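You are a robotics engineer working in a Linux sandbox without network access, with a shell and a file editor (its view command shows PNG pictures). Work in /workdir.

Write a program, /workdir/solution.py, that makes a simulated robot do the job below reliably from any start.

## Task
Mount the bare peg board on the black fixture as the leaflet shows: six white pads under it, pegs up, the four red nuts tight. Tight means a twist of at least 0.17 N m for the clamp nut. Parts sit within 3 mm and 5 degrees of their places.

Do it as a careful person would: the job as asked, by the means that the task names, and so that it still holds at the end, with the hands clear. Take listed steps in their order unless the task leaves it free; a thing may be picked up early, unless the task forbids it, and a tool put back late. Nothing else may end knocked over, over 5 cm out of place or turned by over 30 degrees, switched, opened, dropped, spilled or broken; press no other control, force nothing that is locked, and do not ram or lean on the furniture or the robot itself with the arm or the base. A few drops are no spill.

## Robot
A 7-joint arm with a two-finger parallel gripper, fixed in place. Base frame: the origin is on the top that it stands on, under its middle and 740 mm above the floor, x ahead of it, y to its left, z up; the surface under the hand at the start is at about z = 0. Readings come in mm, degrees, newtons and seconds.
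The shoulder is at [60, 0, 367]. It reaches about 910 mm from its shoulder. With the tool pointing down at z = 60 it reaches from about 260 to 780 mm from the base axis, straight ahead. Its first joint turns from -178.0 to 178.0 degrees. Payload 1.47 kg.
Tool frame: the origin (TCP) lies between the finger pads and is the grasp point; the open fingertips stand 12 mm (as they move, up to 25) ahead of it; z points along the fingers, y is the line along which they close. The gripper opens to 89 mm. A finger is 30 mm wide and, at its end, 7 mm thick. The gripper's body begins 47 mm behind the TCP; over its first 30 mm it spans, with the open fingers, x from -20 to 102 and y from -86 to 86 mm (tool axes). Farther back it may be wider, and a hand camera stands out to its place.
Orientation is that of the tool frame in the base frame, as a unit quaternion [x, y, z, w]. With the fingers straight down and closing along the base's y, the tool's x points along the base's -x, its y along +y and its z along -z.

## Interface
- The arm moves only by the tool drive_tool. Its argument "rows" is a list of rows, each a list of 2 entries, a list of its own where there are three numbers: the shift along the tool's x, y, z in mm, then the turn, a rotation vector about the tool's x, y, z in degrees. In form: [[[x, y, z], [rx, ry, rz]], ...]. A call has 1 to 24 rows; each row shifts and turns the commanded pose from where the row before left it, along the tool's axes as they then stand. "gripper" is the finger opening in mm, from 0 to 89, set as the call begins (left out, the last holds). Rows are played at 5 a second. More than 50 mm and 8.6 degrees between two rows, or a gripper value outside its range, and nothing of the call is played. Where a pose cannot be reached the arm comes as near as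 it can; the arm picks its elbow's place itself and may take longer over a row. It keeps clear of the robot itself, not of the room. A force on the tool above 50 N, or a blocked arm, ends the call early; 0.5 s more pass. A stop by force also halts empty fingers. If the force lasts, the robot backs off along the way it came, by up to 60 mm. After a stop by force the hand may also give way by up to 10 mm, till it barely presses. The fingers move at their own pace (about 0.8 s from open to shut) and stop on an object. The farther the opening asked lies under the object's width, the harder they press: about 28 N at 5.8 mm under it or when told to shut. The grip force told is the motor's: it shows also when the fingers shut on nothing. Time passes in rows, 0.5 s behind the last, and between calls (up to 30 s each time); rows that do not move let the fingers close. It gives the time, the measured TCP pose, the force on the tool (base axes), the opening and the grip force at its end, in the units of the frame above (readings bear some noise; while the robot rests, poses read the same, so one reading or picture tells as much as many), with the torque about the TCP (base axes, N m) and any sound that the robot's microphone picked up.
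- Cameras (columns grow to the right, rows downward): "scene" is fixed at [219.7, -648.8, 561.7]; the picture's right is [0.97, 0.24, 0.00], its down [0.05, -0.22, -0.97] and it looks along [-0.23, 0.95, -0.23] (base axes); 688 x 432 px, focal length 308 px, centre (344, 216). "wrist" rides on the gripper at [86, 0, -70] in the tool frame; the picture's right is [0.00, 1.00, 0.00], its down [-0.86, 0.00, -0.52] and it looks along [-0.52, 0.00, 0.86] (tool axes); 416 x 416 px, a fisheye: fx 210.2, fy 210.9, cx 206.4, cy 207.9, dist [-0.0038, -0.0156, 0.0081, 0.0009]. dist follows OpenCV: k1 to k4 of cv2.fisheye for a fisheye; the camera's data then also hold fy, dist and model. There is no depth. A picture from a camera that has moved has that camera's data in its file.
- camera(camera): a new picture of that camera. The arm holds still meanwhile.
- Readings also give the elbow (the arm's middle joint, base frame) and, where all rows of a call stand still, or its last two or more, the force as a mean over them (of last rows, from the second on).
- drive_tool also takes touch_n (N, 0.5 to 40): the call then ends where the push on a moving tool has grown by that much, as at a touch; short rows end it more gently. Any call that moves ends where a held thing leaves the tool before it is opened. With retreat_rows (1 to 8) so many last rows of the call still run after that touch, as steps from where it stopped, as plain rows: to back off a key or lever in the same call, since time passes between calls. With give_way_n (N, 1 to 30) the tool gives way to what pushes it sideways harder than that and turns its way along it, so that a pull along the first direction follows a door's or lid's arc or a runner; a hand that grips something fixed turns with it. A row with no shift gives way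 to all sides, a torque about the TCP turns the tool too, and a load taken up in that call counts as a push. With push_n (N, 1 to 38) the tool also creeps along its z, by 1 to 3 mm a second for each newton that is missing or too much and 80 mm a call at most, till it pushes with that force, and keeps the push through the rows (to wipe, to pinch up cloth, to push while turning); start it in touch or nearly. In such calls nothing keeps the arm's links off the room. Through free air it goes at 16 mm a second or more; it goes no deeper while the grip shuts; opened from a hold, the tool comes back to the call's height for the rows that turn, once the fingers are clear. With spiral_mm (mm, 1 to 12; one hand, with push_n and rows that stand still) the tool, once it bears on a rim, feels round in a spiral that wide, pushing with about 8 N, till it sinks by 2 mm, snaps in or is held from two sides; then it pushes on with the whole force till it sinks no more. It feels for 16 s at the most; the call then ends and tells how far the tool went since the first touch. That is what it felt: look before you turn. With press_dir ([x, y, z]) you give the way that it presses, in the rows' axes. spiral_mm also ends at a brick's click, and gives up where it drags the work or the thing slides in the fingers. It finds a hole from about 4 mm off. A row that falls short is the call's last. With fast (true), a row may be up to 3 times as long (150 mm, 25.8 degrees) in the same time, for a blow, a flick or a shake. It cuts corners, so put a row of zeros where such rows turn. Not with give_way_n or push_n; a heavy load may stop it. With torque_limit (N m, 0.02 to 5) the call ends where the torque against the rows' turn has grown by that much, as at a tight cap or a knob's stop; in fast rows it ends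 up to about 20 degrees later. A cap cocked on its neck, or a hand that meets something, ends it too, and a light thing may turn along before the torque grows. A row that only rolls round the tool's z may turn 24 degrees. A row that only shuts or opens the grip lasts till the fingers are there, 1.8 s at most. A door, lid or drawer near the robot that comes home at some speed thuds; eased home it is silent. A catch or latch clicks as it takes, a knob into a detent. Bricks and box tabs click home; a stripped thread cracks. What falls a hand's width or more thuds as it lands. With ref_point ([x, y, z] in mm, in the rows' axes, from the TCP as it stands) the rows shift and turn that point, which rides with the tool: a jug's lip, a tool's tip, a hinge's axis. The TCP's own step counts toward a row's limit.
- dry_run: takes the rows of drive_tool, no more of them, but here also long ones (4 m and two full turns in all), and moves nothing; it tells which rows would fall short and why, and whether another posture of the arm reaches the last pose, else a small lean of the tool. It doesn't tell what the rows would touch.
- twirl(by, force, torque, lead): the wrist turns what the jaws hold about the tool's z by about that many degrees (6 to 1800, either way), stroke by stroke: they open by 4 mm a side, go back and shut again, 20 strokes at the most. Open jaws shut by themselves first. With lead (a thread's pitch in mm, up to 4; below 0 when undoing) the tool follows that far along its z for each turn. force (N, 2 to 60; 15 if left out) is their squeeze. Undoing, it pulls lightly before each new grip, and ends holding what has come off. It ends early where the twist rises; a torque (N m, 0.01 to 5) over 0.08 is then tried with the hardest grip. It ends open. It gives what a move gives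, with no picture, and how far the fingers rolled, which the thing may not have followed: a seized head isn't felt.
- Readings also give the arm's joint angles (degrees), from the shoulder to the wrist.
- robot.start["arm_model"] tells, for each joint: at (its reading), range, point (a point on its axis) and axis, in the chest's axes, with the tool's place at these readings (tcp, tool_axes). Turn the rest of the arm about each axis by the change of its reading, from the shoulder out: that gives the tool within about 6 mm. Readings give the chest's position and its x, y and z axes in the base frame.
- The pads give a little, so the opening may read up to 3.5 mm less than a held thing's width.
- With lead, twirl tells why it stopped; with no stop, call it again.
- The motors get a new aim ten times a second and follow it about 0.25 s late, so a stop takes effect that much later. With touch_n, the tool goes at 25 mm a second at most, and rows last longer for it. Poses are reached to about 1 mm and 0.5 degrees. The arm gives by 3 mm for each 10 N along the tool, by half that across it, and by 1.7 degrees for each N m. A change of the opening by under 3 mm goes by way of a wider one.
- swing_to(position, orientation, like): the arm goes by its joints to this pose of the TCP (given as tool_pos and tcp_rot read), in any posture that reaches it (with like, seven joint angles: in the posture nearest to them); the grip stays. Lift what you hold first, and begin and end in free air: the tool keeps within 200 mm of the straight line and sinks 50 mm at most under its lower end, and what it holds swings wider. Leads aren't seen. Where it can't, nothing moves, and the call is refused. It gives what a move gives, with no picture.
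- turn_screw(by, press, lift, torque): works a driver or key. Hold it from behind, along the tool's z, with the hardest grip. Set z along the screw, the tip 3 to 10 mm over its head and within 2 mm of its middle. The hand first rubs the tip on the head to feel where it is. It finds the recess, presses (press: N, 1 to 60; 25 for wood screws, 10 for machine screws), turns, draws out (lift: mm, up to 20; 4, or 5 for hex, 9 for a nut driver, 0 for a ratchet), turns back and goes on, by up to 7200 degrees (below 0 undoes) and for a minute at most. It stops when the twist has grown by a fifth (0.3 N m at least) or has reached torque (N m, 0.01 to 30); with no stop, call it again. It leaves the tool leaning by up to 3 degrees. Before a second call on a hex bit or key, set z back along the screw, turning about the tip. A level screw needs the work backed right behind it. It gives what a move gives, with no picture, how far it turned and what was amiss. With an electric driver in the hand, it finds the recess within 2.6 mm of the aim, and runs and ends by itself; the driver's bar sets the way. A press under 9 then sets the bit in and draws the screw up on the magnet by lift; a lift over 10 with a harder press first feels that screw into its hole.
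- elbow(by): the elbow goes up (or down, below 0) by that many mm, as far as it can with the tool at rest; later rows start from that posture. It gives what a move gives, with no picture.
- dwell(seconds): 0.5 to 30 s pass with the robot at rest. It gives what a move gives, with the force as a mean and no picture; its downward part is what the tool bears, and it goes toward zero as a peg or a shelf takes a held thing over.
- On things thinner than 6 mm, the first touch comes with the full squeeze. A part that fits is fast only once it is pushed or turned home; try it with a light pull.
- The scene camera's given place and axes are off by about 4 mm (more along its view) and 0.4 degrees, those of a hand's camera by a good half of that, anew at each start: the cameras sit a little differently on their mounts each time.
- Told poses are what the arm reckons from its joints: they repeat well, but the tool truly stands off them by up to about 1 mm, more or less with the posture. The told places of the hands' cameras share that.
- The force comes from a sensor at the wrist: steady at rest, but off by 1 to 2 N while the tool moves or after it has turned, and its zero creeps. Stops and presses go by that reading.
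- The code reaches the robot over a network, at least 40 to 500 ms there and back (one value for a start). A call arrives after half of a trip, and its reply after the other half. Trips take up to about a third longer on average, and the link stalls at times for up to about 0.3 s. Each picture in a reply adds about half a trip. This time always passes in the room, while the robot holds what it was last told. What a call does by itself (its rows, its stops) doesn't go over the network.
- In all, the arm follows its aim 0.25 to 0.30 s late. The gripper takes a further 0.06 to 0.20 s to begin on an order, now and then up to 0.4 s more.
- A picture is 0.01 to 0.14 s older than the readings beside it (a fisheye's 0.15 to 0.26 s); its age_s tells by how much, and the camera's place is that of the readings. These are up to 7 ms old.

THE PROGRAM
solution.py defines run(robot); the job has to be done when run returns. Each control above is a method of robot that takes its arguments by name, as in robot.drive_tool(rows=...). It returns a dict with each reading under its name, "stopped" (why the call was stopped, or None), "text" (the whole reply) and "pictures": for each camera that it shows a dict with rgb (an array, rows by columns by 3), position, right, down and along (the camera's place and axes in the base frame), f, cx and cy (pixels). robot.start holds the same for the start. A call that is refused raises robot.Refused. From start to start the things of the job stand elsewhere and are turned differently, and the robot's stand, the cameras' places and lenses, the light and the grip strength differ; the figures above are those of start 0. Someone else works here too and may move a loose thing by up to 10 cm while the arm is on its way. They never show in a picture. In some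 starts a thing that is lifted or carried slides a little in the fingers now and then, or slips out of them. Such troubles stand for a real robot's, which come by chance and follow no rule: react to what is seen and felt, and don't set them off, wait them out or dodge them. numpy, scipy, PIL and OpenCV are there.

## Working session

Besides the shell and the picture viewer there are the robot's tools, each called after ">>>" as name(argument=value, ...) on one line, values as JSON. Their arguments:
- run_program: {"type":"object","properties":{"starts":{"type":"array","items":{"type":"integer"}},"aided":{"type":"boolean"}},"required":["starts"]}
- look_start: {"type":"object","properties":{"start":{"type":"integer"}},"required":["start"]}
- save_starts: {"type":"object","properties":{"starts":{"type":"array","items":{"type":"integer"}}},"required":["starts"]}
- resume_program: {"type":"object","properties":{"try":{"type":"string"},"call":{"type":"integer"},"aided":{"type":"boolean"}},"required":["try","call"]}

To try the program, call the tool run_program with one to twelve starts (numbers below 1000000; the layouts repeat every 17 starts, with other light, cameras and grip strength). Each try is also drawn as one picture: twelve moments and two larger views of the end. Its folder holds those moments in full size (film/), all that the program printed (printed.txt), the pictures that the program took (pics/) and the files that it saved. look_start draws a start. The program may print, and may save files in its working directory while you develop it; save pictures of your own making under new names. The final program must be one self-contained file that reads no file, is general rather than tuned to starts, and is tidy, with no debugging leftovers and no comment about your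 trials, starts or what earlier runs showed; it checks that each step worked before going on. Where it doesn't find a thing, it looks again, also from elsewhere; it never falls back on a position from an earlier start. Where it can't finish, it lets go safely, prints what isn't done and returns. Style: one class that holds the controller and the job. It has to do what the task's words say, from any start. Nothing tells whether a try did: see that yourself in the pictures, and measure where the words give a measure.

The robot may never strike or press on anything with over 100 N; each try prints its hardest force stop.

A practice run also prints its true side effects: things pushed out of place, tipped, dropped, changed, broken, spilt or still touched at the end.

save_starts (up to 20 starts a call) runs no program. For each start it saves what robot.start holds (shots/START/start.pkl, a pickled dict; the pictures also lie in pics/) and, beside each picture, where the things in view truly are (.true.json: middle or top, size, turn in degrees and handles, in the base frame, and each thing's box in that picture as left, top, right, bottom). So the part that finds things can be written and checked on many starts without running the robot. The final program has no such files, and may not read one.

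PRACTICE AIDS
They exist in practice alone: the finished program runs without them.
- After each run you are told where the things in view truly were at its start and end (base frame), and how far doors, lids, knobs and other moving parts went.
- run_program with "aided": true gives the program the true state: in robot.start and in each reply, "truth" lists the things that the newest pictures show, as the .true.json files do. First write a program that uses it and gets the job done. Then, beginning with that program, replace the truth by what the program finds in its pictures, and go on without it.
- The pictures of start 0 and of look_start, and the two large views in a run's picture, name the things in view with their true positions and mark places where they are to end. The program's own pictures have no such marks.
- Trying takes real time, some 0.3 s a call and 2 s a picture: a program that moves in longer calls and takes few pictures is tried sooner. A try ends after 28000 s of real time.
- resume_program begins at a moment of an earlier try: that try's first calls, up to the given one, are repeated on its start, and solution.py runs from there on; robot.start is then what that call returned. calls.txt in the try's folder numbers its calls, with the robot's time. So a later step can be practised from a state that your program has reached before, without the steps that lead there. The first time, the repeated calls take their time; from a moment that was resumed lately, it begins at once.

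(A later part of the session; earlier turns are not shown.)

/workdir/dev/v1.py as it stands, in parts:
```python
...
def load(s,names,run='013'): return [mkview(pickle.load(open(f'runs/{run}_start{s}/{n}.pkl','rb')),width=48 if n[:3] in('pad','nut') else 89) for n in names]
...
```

```bash
cd /workdir && sed -n '/^def vmove/,$p' runs/009_start3/solution.py | cut -c1-220; grep -v "^\[" runs/009_start3/printed.txt | tail -22 | cut -c1-330; python3 - <<'E'
import pickle
o=pickle.load(open('runs/010_start3/n0d2.pkl','rb')); print(o.keys())
E
cat runs/011_start16/printed.txt | cut -c1-500 | head -40
```

```text
def vmove(b,d,n,tag='',rest=0,**k):
    return drive(b,[[(b.R.T@np.array(d,float)/n).tolist(),[0,0,0]]]*n+[Z]*rest,tag,**k)
def wrap(a,m=360): return (a+m/2)%m-m/2
def fine(b,p,R):
    for i in range(3):
        b.go(p,R)
        if np.linalg.norm((b.p-p)[:2])<0.3: break
    print('   fine',i,np.round(b.p-p,1))
def run(robot):
    b=B(robot); b.arm=Arm(robot.start)
    T=robot.start['truth']
    pads=[t for t in T if t['name']=='spacer pad']; bd=[t for t in T if 'board' in t['name']][0]
    F=np.array([bd['centre'][0]-275,bd['centre'][1]])
    swing(b,[400,250,200],down(180))
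    offs=[(0,0),(0,0),(0,0),(1,0),(0,2),(-3,0)]
    for k,(t,s) in enumerate(zip(pads,[(28,0),(-28,0),(84,56),(84,-56),(-84,56),(-84,-56)])):
        x,y,_=t['centre']; az=np.degrees(np.arctan2(y,x-60))
        yaw=az+180+wrap(t['yaw']+90-az-180,60)
        print('--- pad',k,x,y,yaw)
        b.go([x,y,90],down(yaw),gripper=48); b.go([x,y,50]); b.snap(f'p{k}a'); b.go([x,y,26.5])
        drive(b,[Z]*5,'close',gripper=0); b.snap(f'p{k}b')
        b.go([x,y,80])
        g=F+s+offs[k]; top=23.3 if k<2 else 38.7
        R=down(210)
        b.go([g[0],g[1],80],R); fine(b,np.array([g[0],g[1],top+26.5+3]),R); b.snap(f'p{k}c')
        o=vmove(b,[0,0,-8],12,'enter',touch_n=2)
        if o['stopped']:
            o=drive(b,[Z]*3,'spiral',push_n=8,spiral_mm=4)
        o=vmove(b,[0,0,36-b.p[2]],20,'seat',touch_n=6)
        drive(b,[Z]*3,'open',gripper=42); b.snap(f'p{k}d'); print(truth(b,'pad'))
        b.go([b.p[0],b.p[1],90])
    b.go([380,290,130],down(180),gripper=89); b.snap('pads')
    swing(b,[600,290,200],down(180,-25))
    c=bd['centre'];th=25
    R=down(180,-th); off=R@[-15,0,24.4]; t=np.tan(np.radians(th))
    p=np.array([c[0]-84-(1/t-t)*3.4,c[1],45])-off
    b.go(p+[0,0,30],R,gripper=44); fine(b,p+[0,0,5],R); b.snap('b0')
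    vmove(b,[0,0,-14],24,'probe',touch_n=1.0); print('   corner',b.p+b.R@[-15,0,23.6])
    drive(b,[Z]*6,'close',gripper=0); b.snap('b1'); p=b.p.copy()
    vmove(b,[0,0,12],6,'lift',3); print(truth(b,'board'))
    b.go(p+[-275,0,12],R,step=15); print(b.o['joint angles']); fine(b,p+[-275,0,2],R); b.snap('b2'); print(truth(b,'board'))
    vmove(b,[0,0,-28],24,'lower',touch_n=3); b.snap('b3'); print(truth(b,'board'))
    drive(b,[Z]*3,'open',gripper=44); vmove(b,[0,0,30],6); print(truth(b,'board'))
    b.go(b.p+[0,0,70]); b.snap('b4')
    swing(b,[400,250,200],down(180))
    b.go([380,290,130],down(180),gripper=89); b.snap('b5')
   spiral t=169.8 p=[326.4, 350.7, 62.8] F=[-0.4, -4.1, 8.3] M=[-0.14, -0.02, 0.01] w=0.0 g=17.9 stop=None ['mean force: [-0.2, -3.42, 8.0]', 'the tool went since the first touch: [-0.4, 2.5, 0.0]', 'stops so far: 1, the hardest at 50 N']
   seat t=171.1 p=[325.3, 351.5, 62.9] F=[0.4, -0.5, 0.8] M=[0.01, 0.01, 0.0] w=0.0 g=18.6 stop=stopped in row 4: the force on the tool  ['stops so far: 1, the hardest at 50 N']
   open t=172.8 p=[324.8, 351.4, 63.0] F=[-0.1, 0.3, 0.0] M=[-0.04, -0.03, -0.01] w=42.2 g=0.1 stop=None ['mean force: [0.07, 0.16, 0.11]', 'stops so far: 1, the hardest at 50 N']
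--- pad 5 255.0 365.0 232.00000000000003
   close t=178.7 p=[255.0, 364.5, 26.6] F=[-0.4, 0.0, -0.1] M=[0.0, -0.05, -0.01] w=30.8 g=21.4 stop=None ['mean force: [-0.2, 0.18, -0.18]', 'stops so far: 1, the hardest at 50 N']
   fine 1 [ 0.1 -0.1 -0.2]
   enter t=184.7 p=[323.1, 233.7, 65.2] F=[0.0, 0.0, 0.3] M=[0.01, -0.02, 0.0] w=30.8 g=22.6 stop=stopped in row 6: the force on the tool  ['stops so far: 1, the hardest at 50 N']
   spiral t=190.4 p=[325.2, 233.8, 38.5] F=[-0.2, 0.1, 1.3] M=[-0.01, -0.02, 0.0] w=30.8 g=22.1 stop=stopped in row 3: it sank and bears agai ['mean force: [0.1, -0.11, 4.8]', 'the tool went since the first touch: [1.9, -0.3, -26.7]', 'stops so far: 1, the hardest at 50 N']
   seat t=194.7 p=[325.6, 234.1, 38.5] F=[-0.1, 0.2, 0.6] M=[-0.03, -0.01, 0.0] w=30.8 g=21.7 stop=stopped in row 19: the force on the tool ['stops so far: 1, the hardest at 50 N']
   open t=196.2 p=[325.6, 234.1, 38.4] F=[-0.1, 0.1, -0.2] M=[-0.01, -0.02, 0.0] w=42.2 g=0.1 stop=None ['mean force: [-0.02, -0.04, 0.06]', 'stops so far: 1, the hardest at 50 N']
swing [600 290 200] [ 30.  25.   0. 113. -32.  23.  57.] 0.0 -> [600.3 290.4 200.4] None [29.3, 25.2, 0.3, 112.8, -31.4, 23.2, 56.6] 200.3
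   fine 0 [-0.1 -0.1 -0.1]
   probe t=207.4 p=[599.4, 289.8, 68.5] F=[0.0, 0.1, 0.5] M=[0.01, 0.02, 0.0] w=43.7 g=0.5 stop=stopped in row 21: the force on the tool ['stops so far: 1, the hardest at 50 N']
   corner [595.75887338 289.69482525  40.77472029]
   close t=209.6 p=[599.6, 290.2, 69.2] F=[-0.4, -0.1, 2.5] M=[-0.01, -0.04, -0.02] w=38.0 g=22.4 stop=None ['mean force: [-0.33, -0.02, 2.1]', 'stops so far: 1, the hardest at 50 N']
   lift t=212.1 p=[598.8, 289.9, 79.7] F=[-0.2, 0.1, -0.6] M=[-0.02, 0.03, -0.02] w=38.0 g=22.2 stop=None ['mean force: [0.11, 0.02, -0.51]', 'stops so far: 1, the hardest at 50 N']
go [324.6 290.2  81.2] -> [325.8 289.   83.3] None [105.2, 28.5, -55.5, 150.0, -56.3, -3.2, 112.9] [0.2, 0.2, -0.4] 38.0
   fine 1 [ 0.1 -0.2  0.6]
   lower t=223.2 p=[325.0, 290.2, 48.5] F=[0.0, -0.1, 0.6] M=[-0.08, 0.06, 0.0] w=38.0 g=21.3 stop=stopped in row 21: the force on the tool ['stops so far: 1, the hardest at 50 N']
   open t=224.9 p=[325.0, 290.2, 48.4] F=[0.1, 0.2, 0.2] M=[-0.04, 0.02, -0.01] w=44.5 g=0.1 stop=None ['mean force: [0.06, 0.09, 0.27]', 'stops so far: 1, the hardest at 50 N']
    t=226.7 p=[324.3, 290.0, 78.0] F=[-0.1, 0.0, 0.1] M=[0.0, -0.01, 0.0] w=44.5 g=0.0 stop=None ['stops so far: 1, the hardest at 50 N']
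swing [400 250 200] [ 36.   2.   0. 137.   0.  40.  36.] 0.0 -> [400.7 250.1 200.7] None [37.8, 2.6, -1.4, 136.8, 0.0, 40.8, 36.3] 230.3
dict_keys(['stopped', 'text', 'taken', 'truth', 'pictures'])
swing [400   0 200] [  0. -12.   0. 153.  -0.  39.   0.] 0.0 -> [3.994e+02 1.000e-01 1.995e+02] None [0.4, -12.4, -0.4, 153.5, -0.1, 38.9, 0.1] 3.4
dry (123, 230, 26) {'stopped': None, 'would fall short': "row 1 (row 1: the arm would meet the robot's body; short by 100.0 mm and 16.0 degrees; no clear posture reaches the last pose from here; it does with the tool turned by [-29.0, -8.0, 0.0] degrees about the base axes)"}
    would fall short: row 1 (row 1: the arm would meet the robot's body; short by 100.0 mm and 16.0 degrees; no clear posture reaches the last pose from here; it does with the tool turned by [-29.0, -8.0, 0.0] degrees about the base axes)
dry (123, 230, 26) {'stopped': None, 'would fall short': "row 1 (row 1: the arm would meet the robot's body; short by 109.0 mm and 24.0 degrees; no clear posture reaches the last pose from here; it does with the tool turned by [-11.0, -11.0, 0.0] degrees about the base axes)"}
    would fall short: row 1 (row 1: the arm would meet the robot's body; short by 109.0 mm and 24.0 degrees; no clear posture reaches the last pose from here; it does with the tool turned by [-11.0, -11.0, 0.0] degrees about the base axes)
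dry (173, 83, 26) {'stopped': None, 'every row is in reach': ''}
    every row is in reach
dry (173, 83, 26) {'stopped': None, 'would fall short': "row 1 (row 1: the arm would meet the robot's body; short by 17.0 mm and 2.0 degrees; no clear posture reaches the last pose from here; it does with the tool turned by [4.0, 14.0, 0.0] degrees about the base axes)"}
    would fall short: row 1 (row 1: the arm would meet the robot's body; short by 17.0 mm and 2.0 degrees; no clear posture reaches the last pose from here; it does with the tool turned by [4.0, 14.0, 0.0] degrees about the base axes)
dry (185, 39, 26) {'stopped': None, 'would fall short': "row 1 (row 1: the arm would meet the robot's body; short by 16.0 mm and 0.0 degrees; no clear posture reaches the last pose from here; it does with the tool turned by [-11.0, 11.0, 0.0] degrees about the base axes)"}
    would fall short: row 1 (row 1: the arm would meet the robot's body; short by 16.0 mm and 0.0 degrees; no clear posture reaches the last pose from here; it does with the tool turned by [-11.0, 11.0, 0.0] degrees about the base axes)
dry (74, 253, 26) {'stopped': None, 'would fall short': "row 1 (row 1: the arm would meet the robot's body; short by 164.0 mm and 33.0 degrees; another posture of the arm reaches the last pose)"}
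    would fall short: row 1 (row 1: the arm would meet the robot's body; short by 164.0 mm and 33.0 degrees; another posture of the arm reaches the last pose)
dry (55, -195, 26) {'stopped': None, 'every row is in reach': ''}
    every row is in reach
dry (142, -170, 26) {'stopped': None, 'every row is in reach': ''}
    every row is in reach
dry (400, 0, 26) {'stopped': None, 'every row is in reach': ''}
    every row is in reach
dry (900, 0, 26) {'stopped': None, 'would fall short': 'row 1 (row 1: the arm is stretched; short by 125.0 mm and 0.0 degrees; no clear posture reaches the last pose from here)'}
    would fall short: row 1 (row 1: the arm is stretched; short by 125.0 mm and 0.0 degrees; no clear posture reaches the last pose from here)
dry (400, 0, 26) {'stopped': None, 'every row is in reach': ''}
    every row is in reach
```

```bash
cd /workdir; ls -la . dev runs | head -120; cat solution.py
```

```text
.:
total 36
drwxr-xr-x  7 agent agent 4096 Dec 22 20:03 .
drwxr-xr-x 22 root  root  4096 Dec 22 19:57 ..
drwxr-xr-x  2 agent agent 4096 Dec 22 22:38 dev
drwxr-xr-x  2 agent agent 4096 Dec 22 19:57 pics
drwxr-xr-x 22 agent agent 4096 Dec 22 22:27 runs
drwxr-xr-x 36 agent agent 4096 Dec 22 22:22 shots
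-rw-r--r--  1 agent agent 7058 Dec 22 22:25 solution.py
drwxr-xr-x  3 agent agent 4096 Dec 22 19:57 start0

dev:
total 26452
drwxr-xr-x 2 agent agent    4096 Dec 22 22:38 .
drwxr-xr-x 7 agent agent    4096 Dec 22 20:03 ..
-rw-r--r-- 1 agent agent 5124740 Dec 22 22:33 a.png
-rw-r--r-- 1 agent agent 4112831 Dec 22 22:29 b.png
-rw-r--r-- 1 agent agent    4183 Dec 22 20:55 base.py
-rw-r--r-- 1 agent agent    2412 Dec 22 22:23 c1.py
-rw-r--r-- 1 agent agent    1457 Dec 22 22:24 c2.py
-rw-r--r-- 1 agent agent    1372 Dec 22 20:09 cam.py
-rw-r--r-- 1 agent agent  945477 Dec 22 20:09 leaf0.png
-rw-r--r-- 1 agent agent  924682 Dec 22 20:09 leaf1.png
-rw-r--r-- 1 agent agent  955212 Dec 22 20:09 leaf2.png
-rw-r--r-- 1 agent agent  940783 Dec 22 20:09 leaf3.png
-rw-r--r-- 1 agent agent  776727 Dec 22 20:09 leaf4.png
-rw-r--r-- 1 agent agent  806263 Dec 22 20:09 leaf5.png
-rw-r--r-- 1 agent agent  771471 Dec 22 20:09 leaf6.png
-rw-r--r-- 1 agent agent     868 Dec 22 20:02 list.py
-rw-r--r-- 1 agent agent 4043988 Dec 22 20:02 m_scene0.png
-rw-r--r-- 1 agent agent 3322286 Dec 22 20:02 m_scene1.png
-rw-r--r-- 1 agent agent 2895697 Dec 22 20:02 m_wrist0.png
-rw-r--r-- 1 agent agent 1222793 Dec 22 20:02 m_wrist1.png
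-rw-r--r-- 1 agent agent     535 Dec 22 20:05 mont.py
-rw-r--r-- 1 agent agent   41591 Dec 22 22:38 out.txt
-rw-r--r-- 1 agent agent   79808 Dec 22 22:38 rec.npy
-rw-r--r-- 1 agent agent     575 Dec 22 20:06 t1.py
-rw-r--r-- 1 agent agent     388 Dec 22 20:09 t2.py
-rw-r--r-- 1 agent agent    1729 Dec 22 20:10 t3.py
-rw-r--r-- 1 agent agent     475 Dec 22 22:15 t4.py
-rw-r--r-- 1 agent agent    4849 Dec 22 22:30 v1.py
-rw-r--r-- 1 agent agent     384 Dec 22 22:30 v2.py
-rw-r--r-- 1 agent agent     643 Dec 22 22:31 v3.py
-rw-r--r-- 1 agent agent    1029 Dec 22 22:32 v4.py
-rw-r--r-- 1 agent agent    1047 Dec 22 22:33 v5.py
-rw-r--r-- 1 agent agent    3733 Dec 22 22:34 v6.py
-rw-r--r-- 1 agent agent    4223 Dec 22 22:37 v7.py

runs:
total 88
drwxr-xr-x 22 agent agent 4096 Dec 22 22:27 .
drwxr-xr-x  7 agent agent 4096 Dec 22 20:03 ..
drwxr-xr-x  3 agent agent 4096 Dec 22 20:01 002_start1
drwxr-xr-x  4 agent agent 4096 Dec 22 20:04 003_start15
drwxr-xr-x  4 agent agent 4096 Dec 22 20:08 004_start3
drwxr-xr-x  4 agent agent 4096 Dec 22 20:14 005_start3
drwxr-xr-x  4 agent agent 4096 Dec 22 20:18 006_start3
drwxr-xr-x  4 agent agent 4096 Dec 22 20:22 007_start3
drwxr-xr-x  4 agent agent 4096 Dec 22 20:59 008_start3
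drwxr-xr-x  4 agent agent 4096 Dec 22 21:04 009_start3
drwxr-xr-x  4 agent agent 4096 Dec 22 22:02 010_start3
drwxr-xr-x  4 agent agent 4096 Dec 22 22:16 011_start16
drwxr-xr-x  4 agent agent 4096 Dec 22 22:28 013_start0
drwxr-xr-x  4 agent agent 4096 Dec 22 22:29 013_start13
drwxr-xr-x  4 agent agent 4096 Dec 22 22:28 013_start14
drwxr-xr-x  4 agent agent 4096 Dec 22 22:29 013_start2
drwxr-xr-x  4 agent agent 4096 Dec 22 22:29 013_start4
drwxr-xr-x  4 agent agent 4096 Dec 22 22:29 013_start5
drwxr-xr-x  4 agent agent 4096 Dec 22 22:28 013_start6
drwxr-xr-x  4 agent agent 4096 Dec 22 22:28 013_start7
drwxr-xr-x  4 agent agent 4096 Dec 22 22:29 013_start8
drwxr-xr-x  4 agent agent 4096 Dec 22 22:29 013_start9
import numpy as np, cv2, pickle, time
from scipy.spatial.transform import Rotation as Rot
DOWN=np.diag([-1.,1.,-1.])
def rz(a): return Rot.from_euler('z',a,degrees=True).as_matrix()
def down(yaw,tilt=0): return rz(yaw)@Rot.from_euler('y',-tilt,degrees=True).as_matrix()@DOWN
class B:
    def __init__(s,robot):
        s.r=robot; s.n=0; s.log=[]; s.take(robot.start)
    def take(s,o):
        s.o=o; s.p=np.array(o['tool_pos'],float); s.R=Rot.from_quat(o['tcp_rot']).as_matrix(); return o
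    def rows(s,p,R,step=45,turn=8):
        p=np.array(p,float); rv=Rot.from_matrix(s.R.T@R).as_rotvec(degrees=True)
        n=max(1,int(np.ceil(max(np.linalg.norm(p-s.p)/step,np.linalg.norm(rv)/turn))))
        out=[];Rc=s.R
        for i in range(n):
            out.append([(Rc.T@(p-s.p)/n).tolist(),(rv/n).tolist()]); Rc=Rc@Rot.from_rotvec(rv/n,degrees=True).as_matrix()
        return out
    def go(s,p,R=None,step=45,**k):
        R=s.R if R is None else R
        while True:
            rows=s.rows(p,R,step)
            o=s.take(s.r.drive_tool(rows=rows[:24],**k))
            if len(rows)<=24 or o['stopped']: break
        if o['stopped'] or np.linalg.norm(s.p-p)>2.5: print('go',np.round(p,1),'->',s.p,o['stopped'],o['joint angles'],o['ft_force'],o['width'])
        return o
    def snap(s,name,cam='wrist'):
        o=s.r.camera(camera=cam); pic=o['pictures'][cam]
        pickle.dump({k:v for k,v in o.items()},open(f'{name}.pkl','wb'))
        cv2.imwrite(f'{name}.png',pic['rgb'][...,::-1]); return o
class Arm:
    def __init__(s,start):
        m=start['arm_model']; C=np.array(start['chest axes'],float).T; c=np.array(start['chest position'],float)
        s.at=np.array(m['at']); s.lim=np.array(m['range']); s.pt=np.array(m['point'])@C.T+c
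        ax=np.array(m['axis'])@C.T; s.ax=ax/np.linalg.norm(ax,axis=1,keepdims=True)
        s.tcp=C@np.array(m['tcp'])+c; s.R0=Rot.from_matrix(C@np.array(m['tool_axes']).T).as_matrix()
    def fk(s,q):
        R=np.eye(3);t=np.zeros(3);P=[];A=[]
        for i in range(7):
            P.append(R@s.pt[i]+t);A.append(R@s.ax[i])
            Q=cv2.Rodrigues(s.ax[i]*np.radians(q[i]-s.at[i]))[0]
            t=R@(s.pt[i]-Q@s.pt[i])+t;R=R@Q
        return R@s.tcp+t,R@s.R0,np.array(P),np.array(A)
    def ik(s,p,R,q0=None):
        p=np.array(p,float)
        az=np.degrees(np.arctan2(p[1],p[0]-60)); 
        if q0 is None:
            yaw=np.degrees(np.arctan2(R[0,1]*-1,R[1,1]))
            q=np.array([az,30,0,100,0,50,(az-yaw+360)%360-180.])
        else: q=np.array(q0,float)
        free=[0,1,3,4,5,6]
        for it in range(100):
            t,Q,P,A=s.fk(q)
            e=np.r_[p-t,200*cv2.Rodrigues(R@Q.T)[0].ravel()]
            if np.linalg.norm(e)<0.05: break
            J=np.vstack([np.cross(A,t-P).T,200*A.T])[:,free]
            d=np.degrees(np.linalg.solve(J.T@J+100*np.eye(6),J.T@e))
            q[free]+=d*min(1,15/np.abs(d).max())
        return q,np.linalg.norm(e)
def swing(b,p,R,**k):
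    q,e=b.arm.ik(p,R)
    try:
        o=b.take(b.r.swing_to(position=list(map(float,p)),orientation=Rot.from_matrix(R).as_quat().tolist(),like=q.tolist()))
        print('swing',np.round(p,1),np.round(q),round(e,1),'->',b.p,o['stopped'],o['joint angles'],o['time'])
    except b.r.Refused as x: print('refused',p,np.round(q),e,x)
Z=[[0,0,0],[0,0,0]]
def short(o): return f"t={o['time']} p={o['tool_pos']} F={o['ft_force']} M={o['moment']} w={o['width']} g={o['grip_force']} stop={str(o['stopped'])[:40]}"
def extra(o):
    known=('stopped','time','tool_pos','tcp_rot','ft_force','moment','width','grip_force','joint','elbow','chest')
    return [l for l in o['text'].split('\n') if not l.startswith(known)]
def drive(b,rows,tag='',**k):
    o=b.take(b.r.drive_tool(rows=rows,**k)); print('  ',tag,short(o),extra(o)); return o
def probe(b,tag,n=24,step=1,N=2):
    drive(b,[[[0,0,step],[0,0,0]]]*n,'probe '+tag,touch_n=N)
    drive(b,[Z]*3,'  rest')

def truth(b,name):
    o=b.r.camera(camera='wrist'); return [(t['centre'],t['yaw'],t['tilt'],t['foot_top_z']) for t in o['truth'] if name in t['name']]
def vmove(b,d,n,tag='',rest=0,**k):
    return drive(b,[[(b.R.T@np.array(d,float)/n).tolist(),[0,0,0]]]*n+[Z]*rest,tag,**k)
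def axes(h,l=0): return down(h+180,-l)
def wrap(a): return (a+180)%360-180
def az(p): return np.degrees(np.arctan2(p[1],p[0]-60))
def move(b,p,twist,lean,h=None,**k):
    x=b.R[:,0]; y=b.R[:,1]
    h0=np.degrees(np.arctan2(y[0],-y[1])); l0=np.degrees(np.arcsin(x[2]))
    w=[np.r_[b.p,wrap(h0-az(b.p)),l0]]
    if h is not None:
        w+=[np.r_[b.p[:2],max(h,b.p[2]),w[0][3:]],np.r_[p[:2],max(h,p[2]),twist,lean]]
    w.append(np.r_[p,twist,lean]); poses=[]
    for a,c in zip(w,w[1:]):
        n=int(np.ceil(max(np.linalg.norm(c[:3]-a[:3])/45,(abs(c[3]-a[3])+abs(wrap(az(c)-az(a)))+abs(c[4]-a[4]))/7)))
        for i in range(1,n+1):
            v=a+(c-a)*i/n; poses.append((v[:3],axes(az(v)+v[3],v[4])))
    rows=[];P,R=b.p,b.R
    for q,Q in poses:
        rows.append([(R.T@(q-P)).tolist(),Rot.from_matrix(R.T@Q).as_rotvec(degrees=True).tolist()]);P,R=q,Q
    rows+=[Z]*2
    for i in range(0,len(rows),24):
        o=b.take(b.r.drive_tool(rows=rows[i:i+24],**k))
        if o['stopped']: print('STOP',o['stopped']); break
    if np.linalg.norm(b.p-p)>3: print('short',np.round(p),b.p,o['joint angles'])
def campose(c,h,twist,lean):
    p=np.r_[c,h]
    for _ in range(6): p=np.r_[c,h]-axes(az(p)+twist,lean)@[86,0,-70]
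    return p
def run(robot):
    b=B(robot); b.arm=Arm(robot.start)
    pickle.dump(robot.start,open('start.pkl','wb'))
    T=robot.start['truth']
    bd=[t for t in T if 'bare' in t['name']][0]; yaw=bd['yaw']; F=rz(yaw)[:2,:2]
    B0=np.array(bd['centre'][:2]); f=B0-F@[275,0]
    b.go(np.r_[b.p[:2],345])
    swing(b,np.r_[f,345],axes(az(f),10))
    b.r.drive_tool(rows=[Z]*2)
    b.snap('high'); b.snap('scene','scene')
    for i,(tw,h) in enumerate([(0,280),(60,200),(120,270),(-60,200),(-120,270),(0,190)]):
        move(b,campose(f,h,tw,10),tw,10); b.snap(f'cal{i}')
    for i,(d,h) in enumerate([((-200,20),280),((-130,-150),280),((80,-170),280)]):
        c=f+F@d
        if np.hypot(c[0]-60,c[1])<300: c=np.array([60,0])+(c-[60,0])*300/np.hypot(c[0]-60,c[1])
        move(b,campose(c,h,0,10),0,10); b.snap(f'ring{i}')
    for i,(dx,h,l) in enumerate([(-30,260,28),(-20,200,28)]):
        c=B0+F@[dx,0]; tw=wrap(yaw-az(c))
        if abs(tw)>120: tw=wrap(tw+180)
        move(b,campose(c,h,tw,l),tw,l,h=170); b.snap(f'brd{i}')
    move(b,np.r_[f,170],0,0,h=170)
    parts=[t for t in T if t['name'] in('spacer pad','clamp nut')]
    n={'spacer pad':0,'clamp nut':0}
    for t in parts:
        c=np.array(t['centre'][:2]); r=np.hypot(c[0]-60,c[1]); lo=F.T@(c-f)
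        if r<250 or r>690 or c[0]<215 and -200<c[1]<290 or lo[0]>140 or n[t['name']]>=(3 if 'pad' in t['name'] else 2): continue
        tw=0 if lo[1]<40 else wrap(yaw-az(c)-25) if abs(wrap(yaw-az(c)-25))<130 else wrap(yaw-az(c)+205)
        move(b,np.r_[c,62],tw,0,h=110,gripper=48); b.snap(f"{t['name'][-3:]}{n[t['name']]}"); n[t['name']]+=1
    move(b,np.r_[f,170],0,0,h=170)
```

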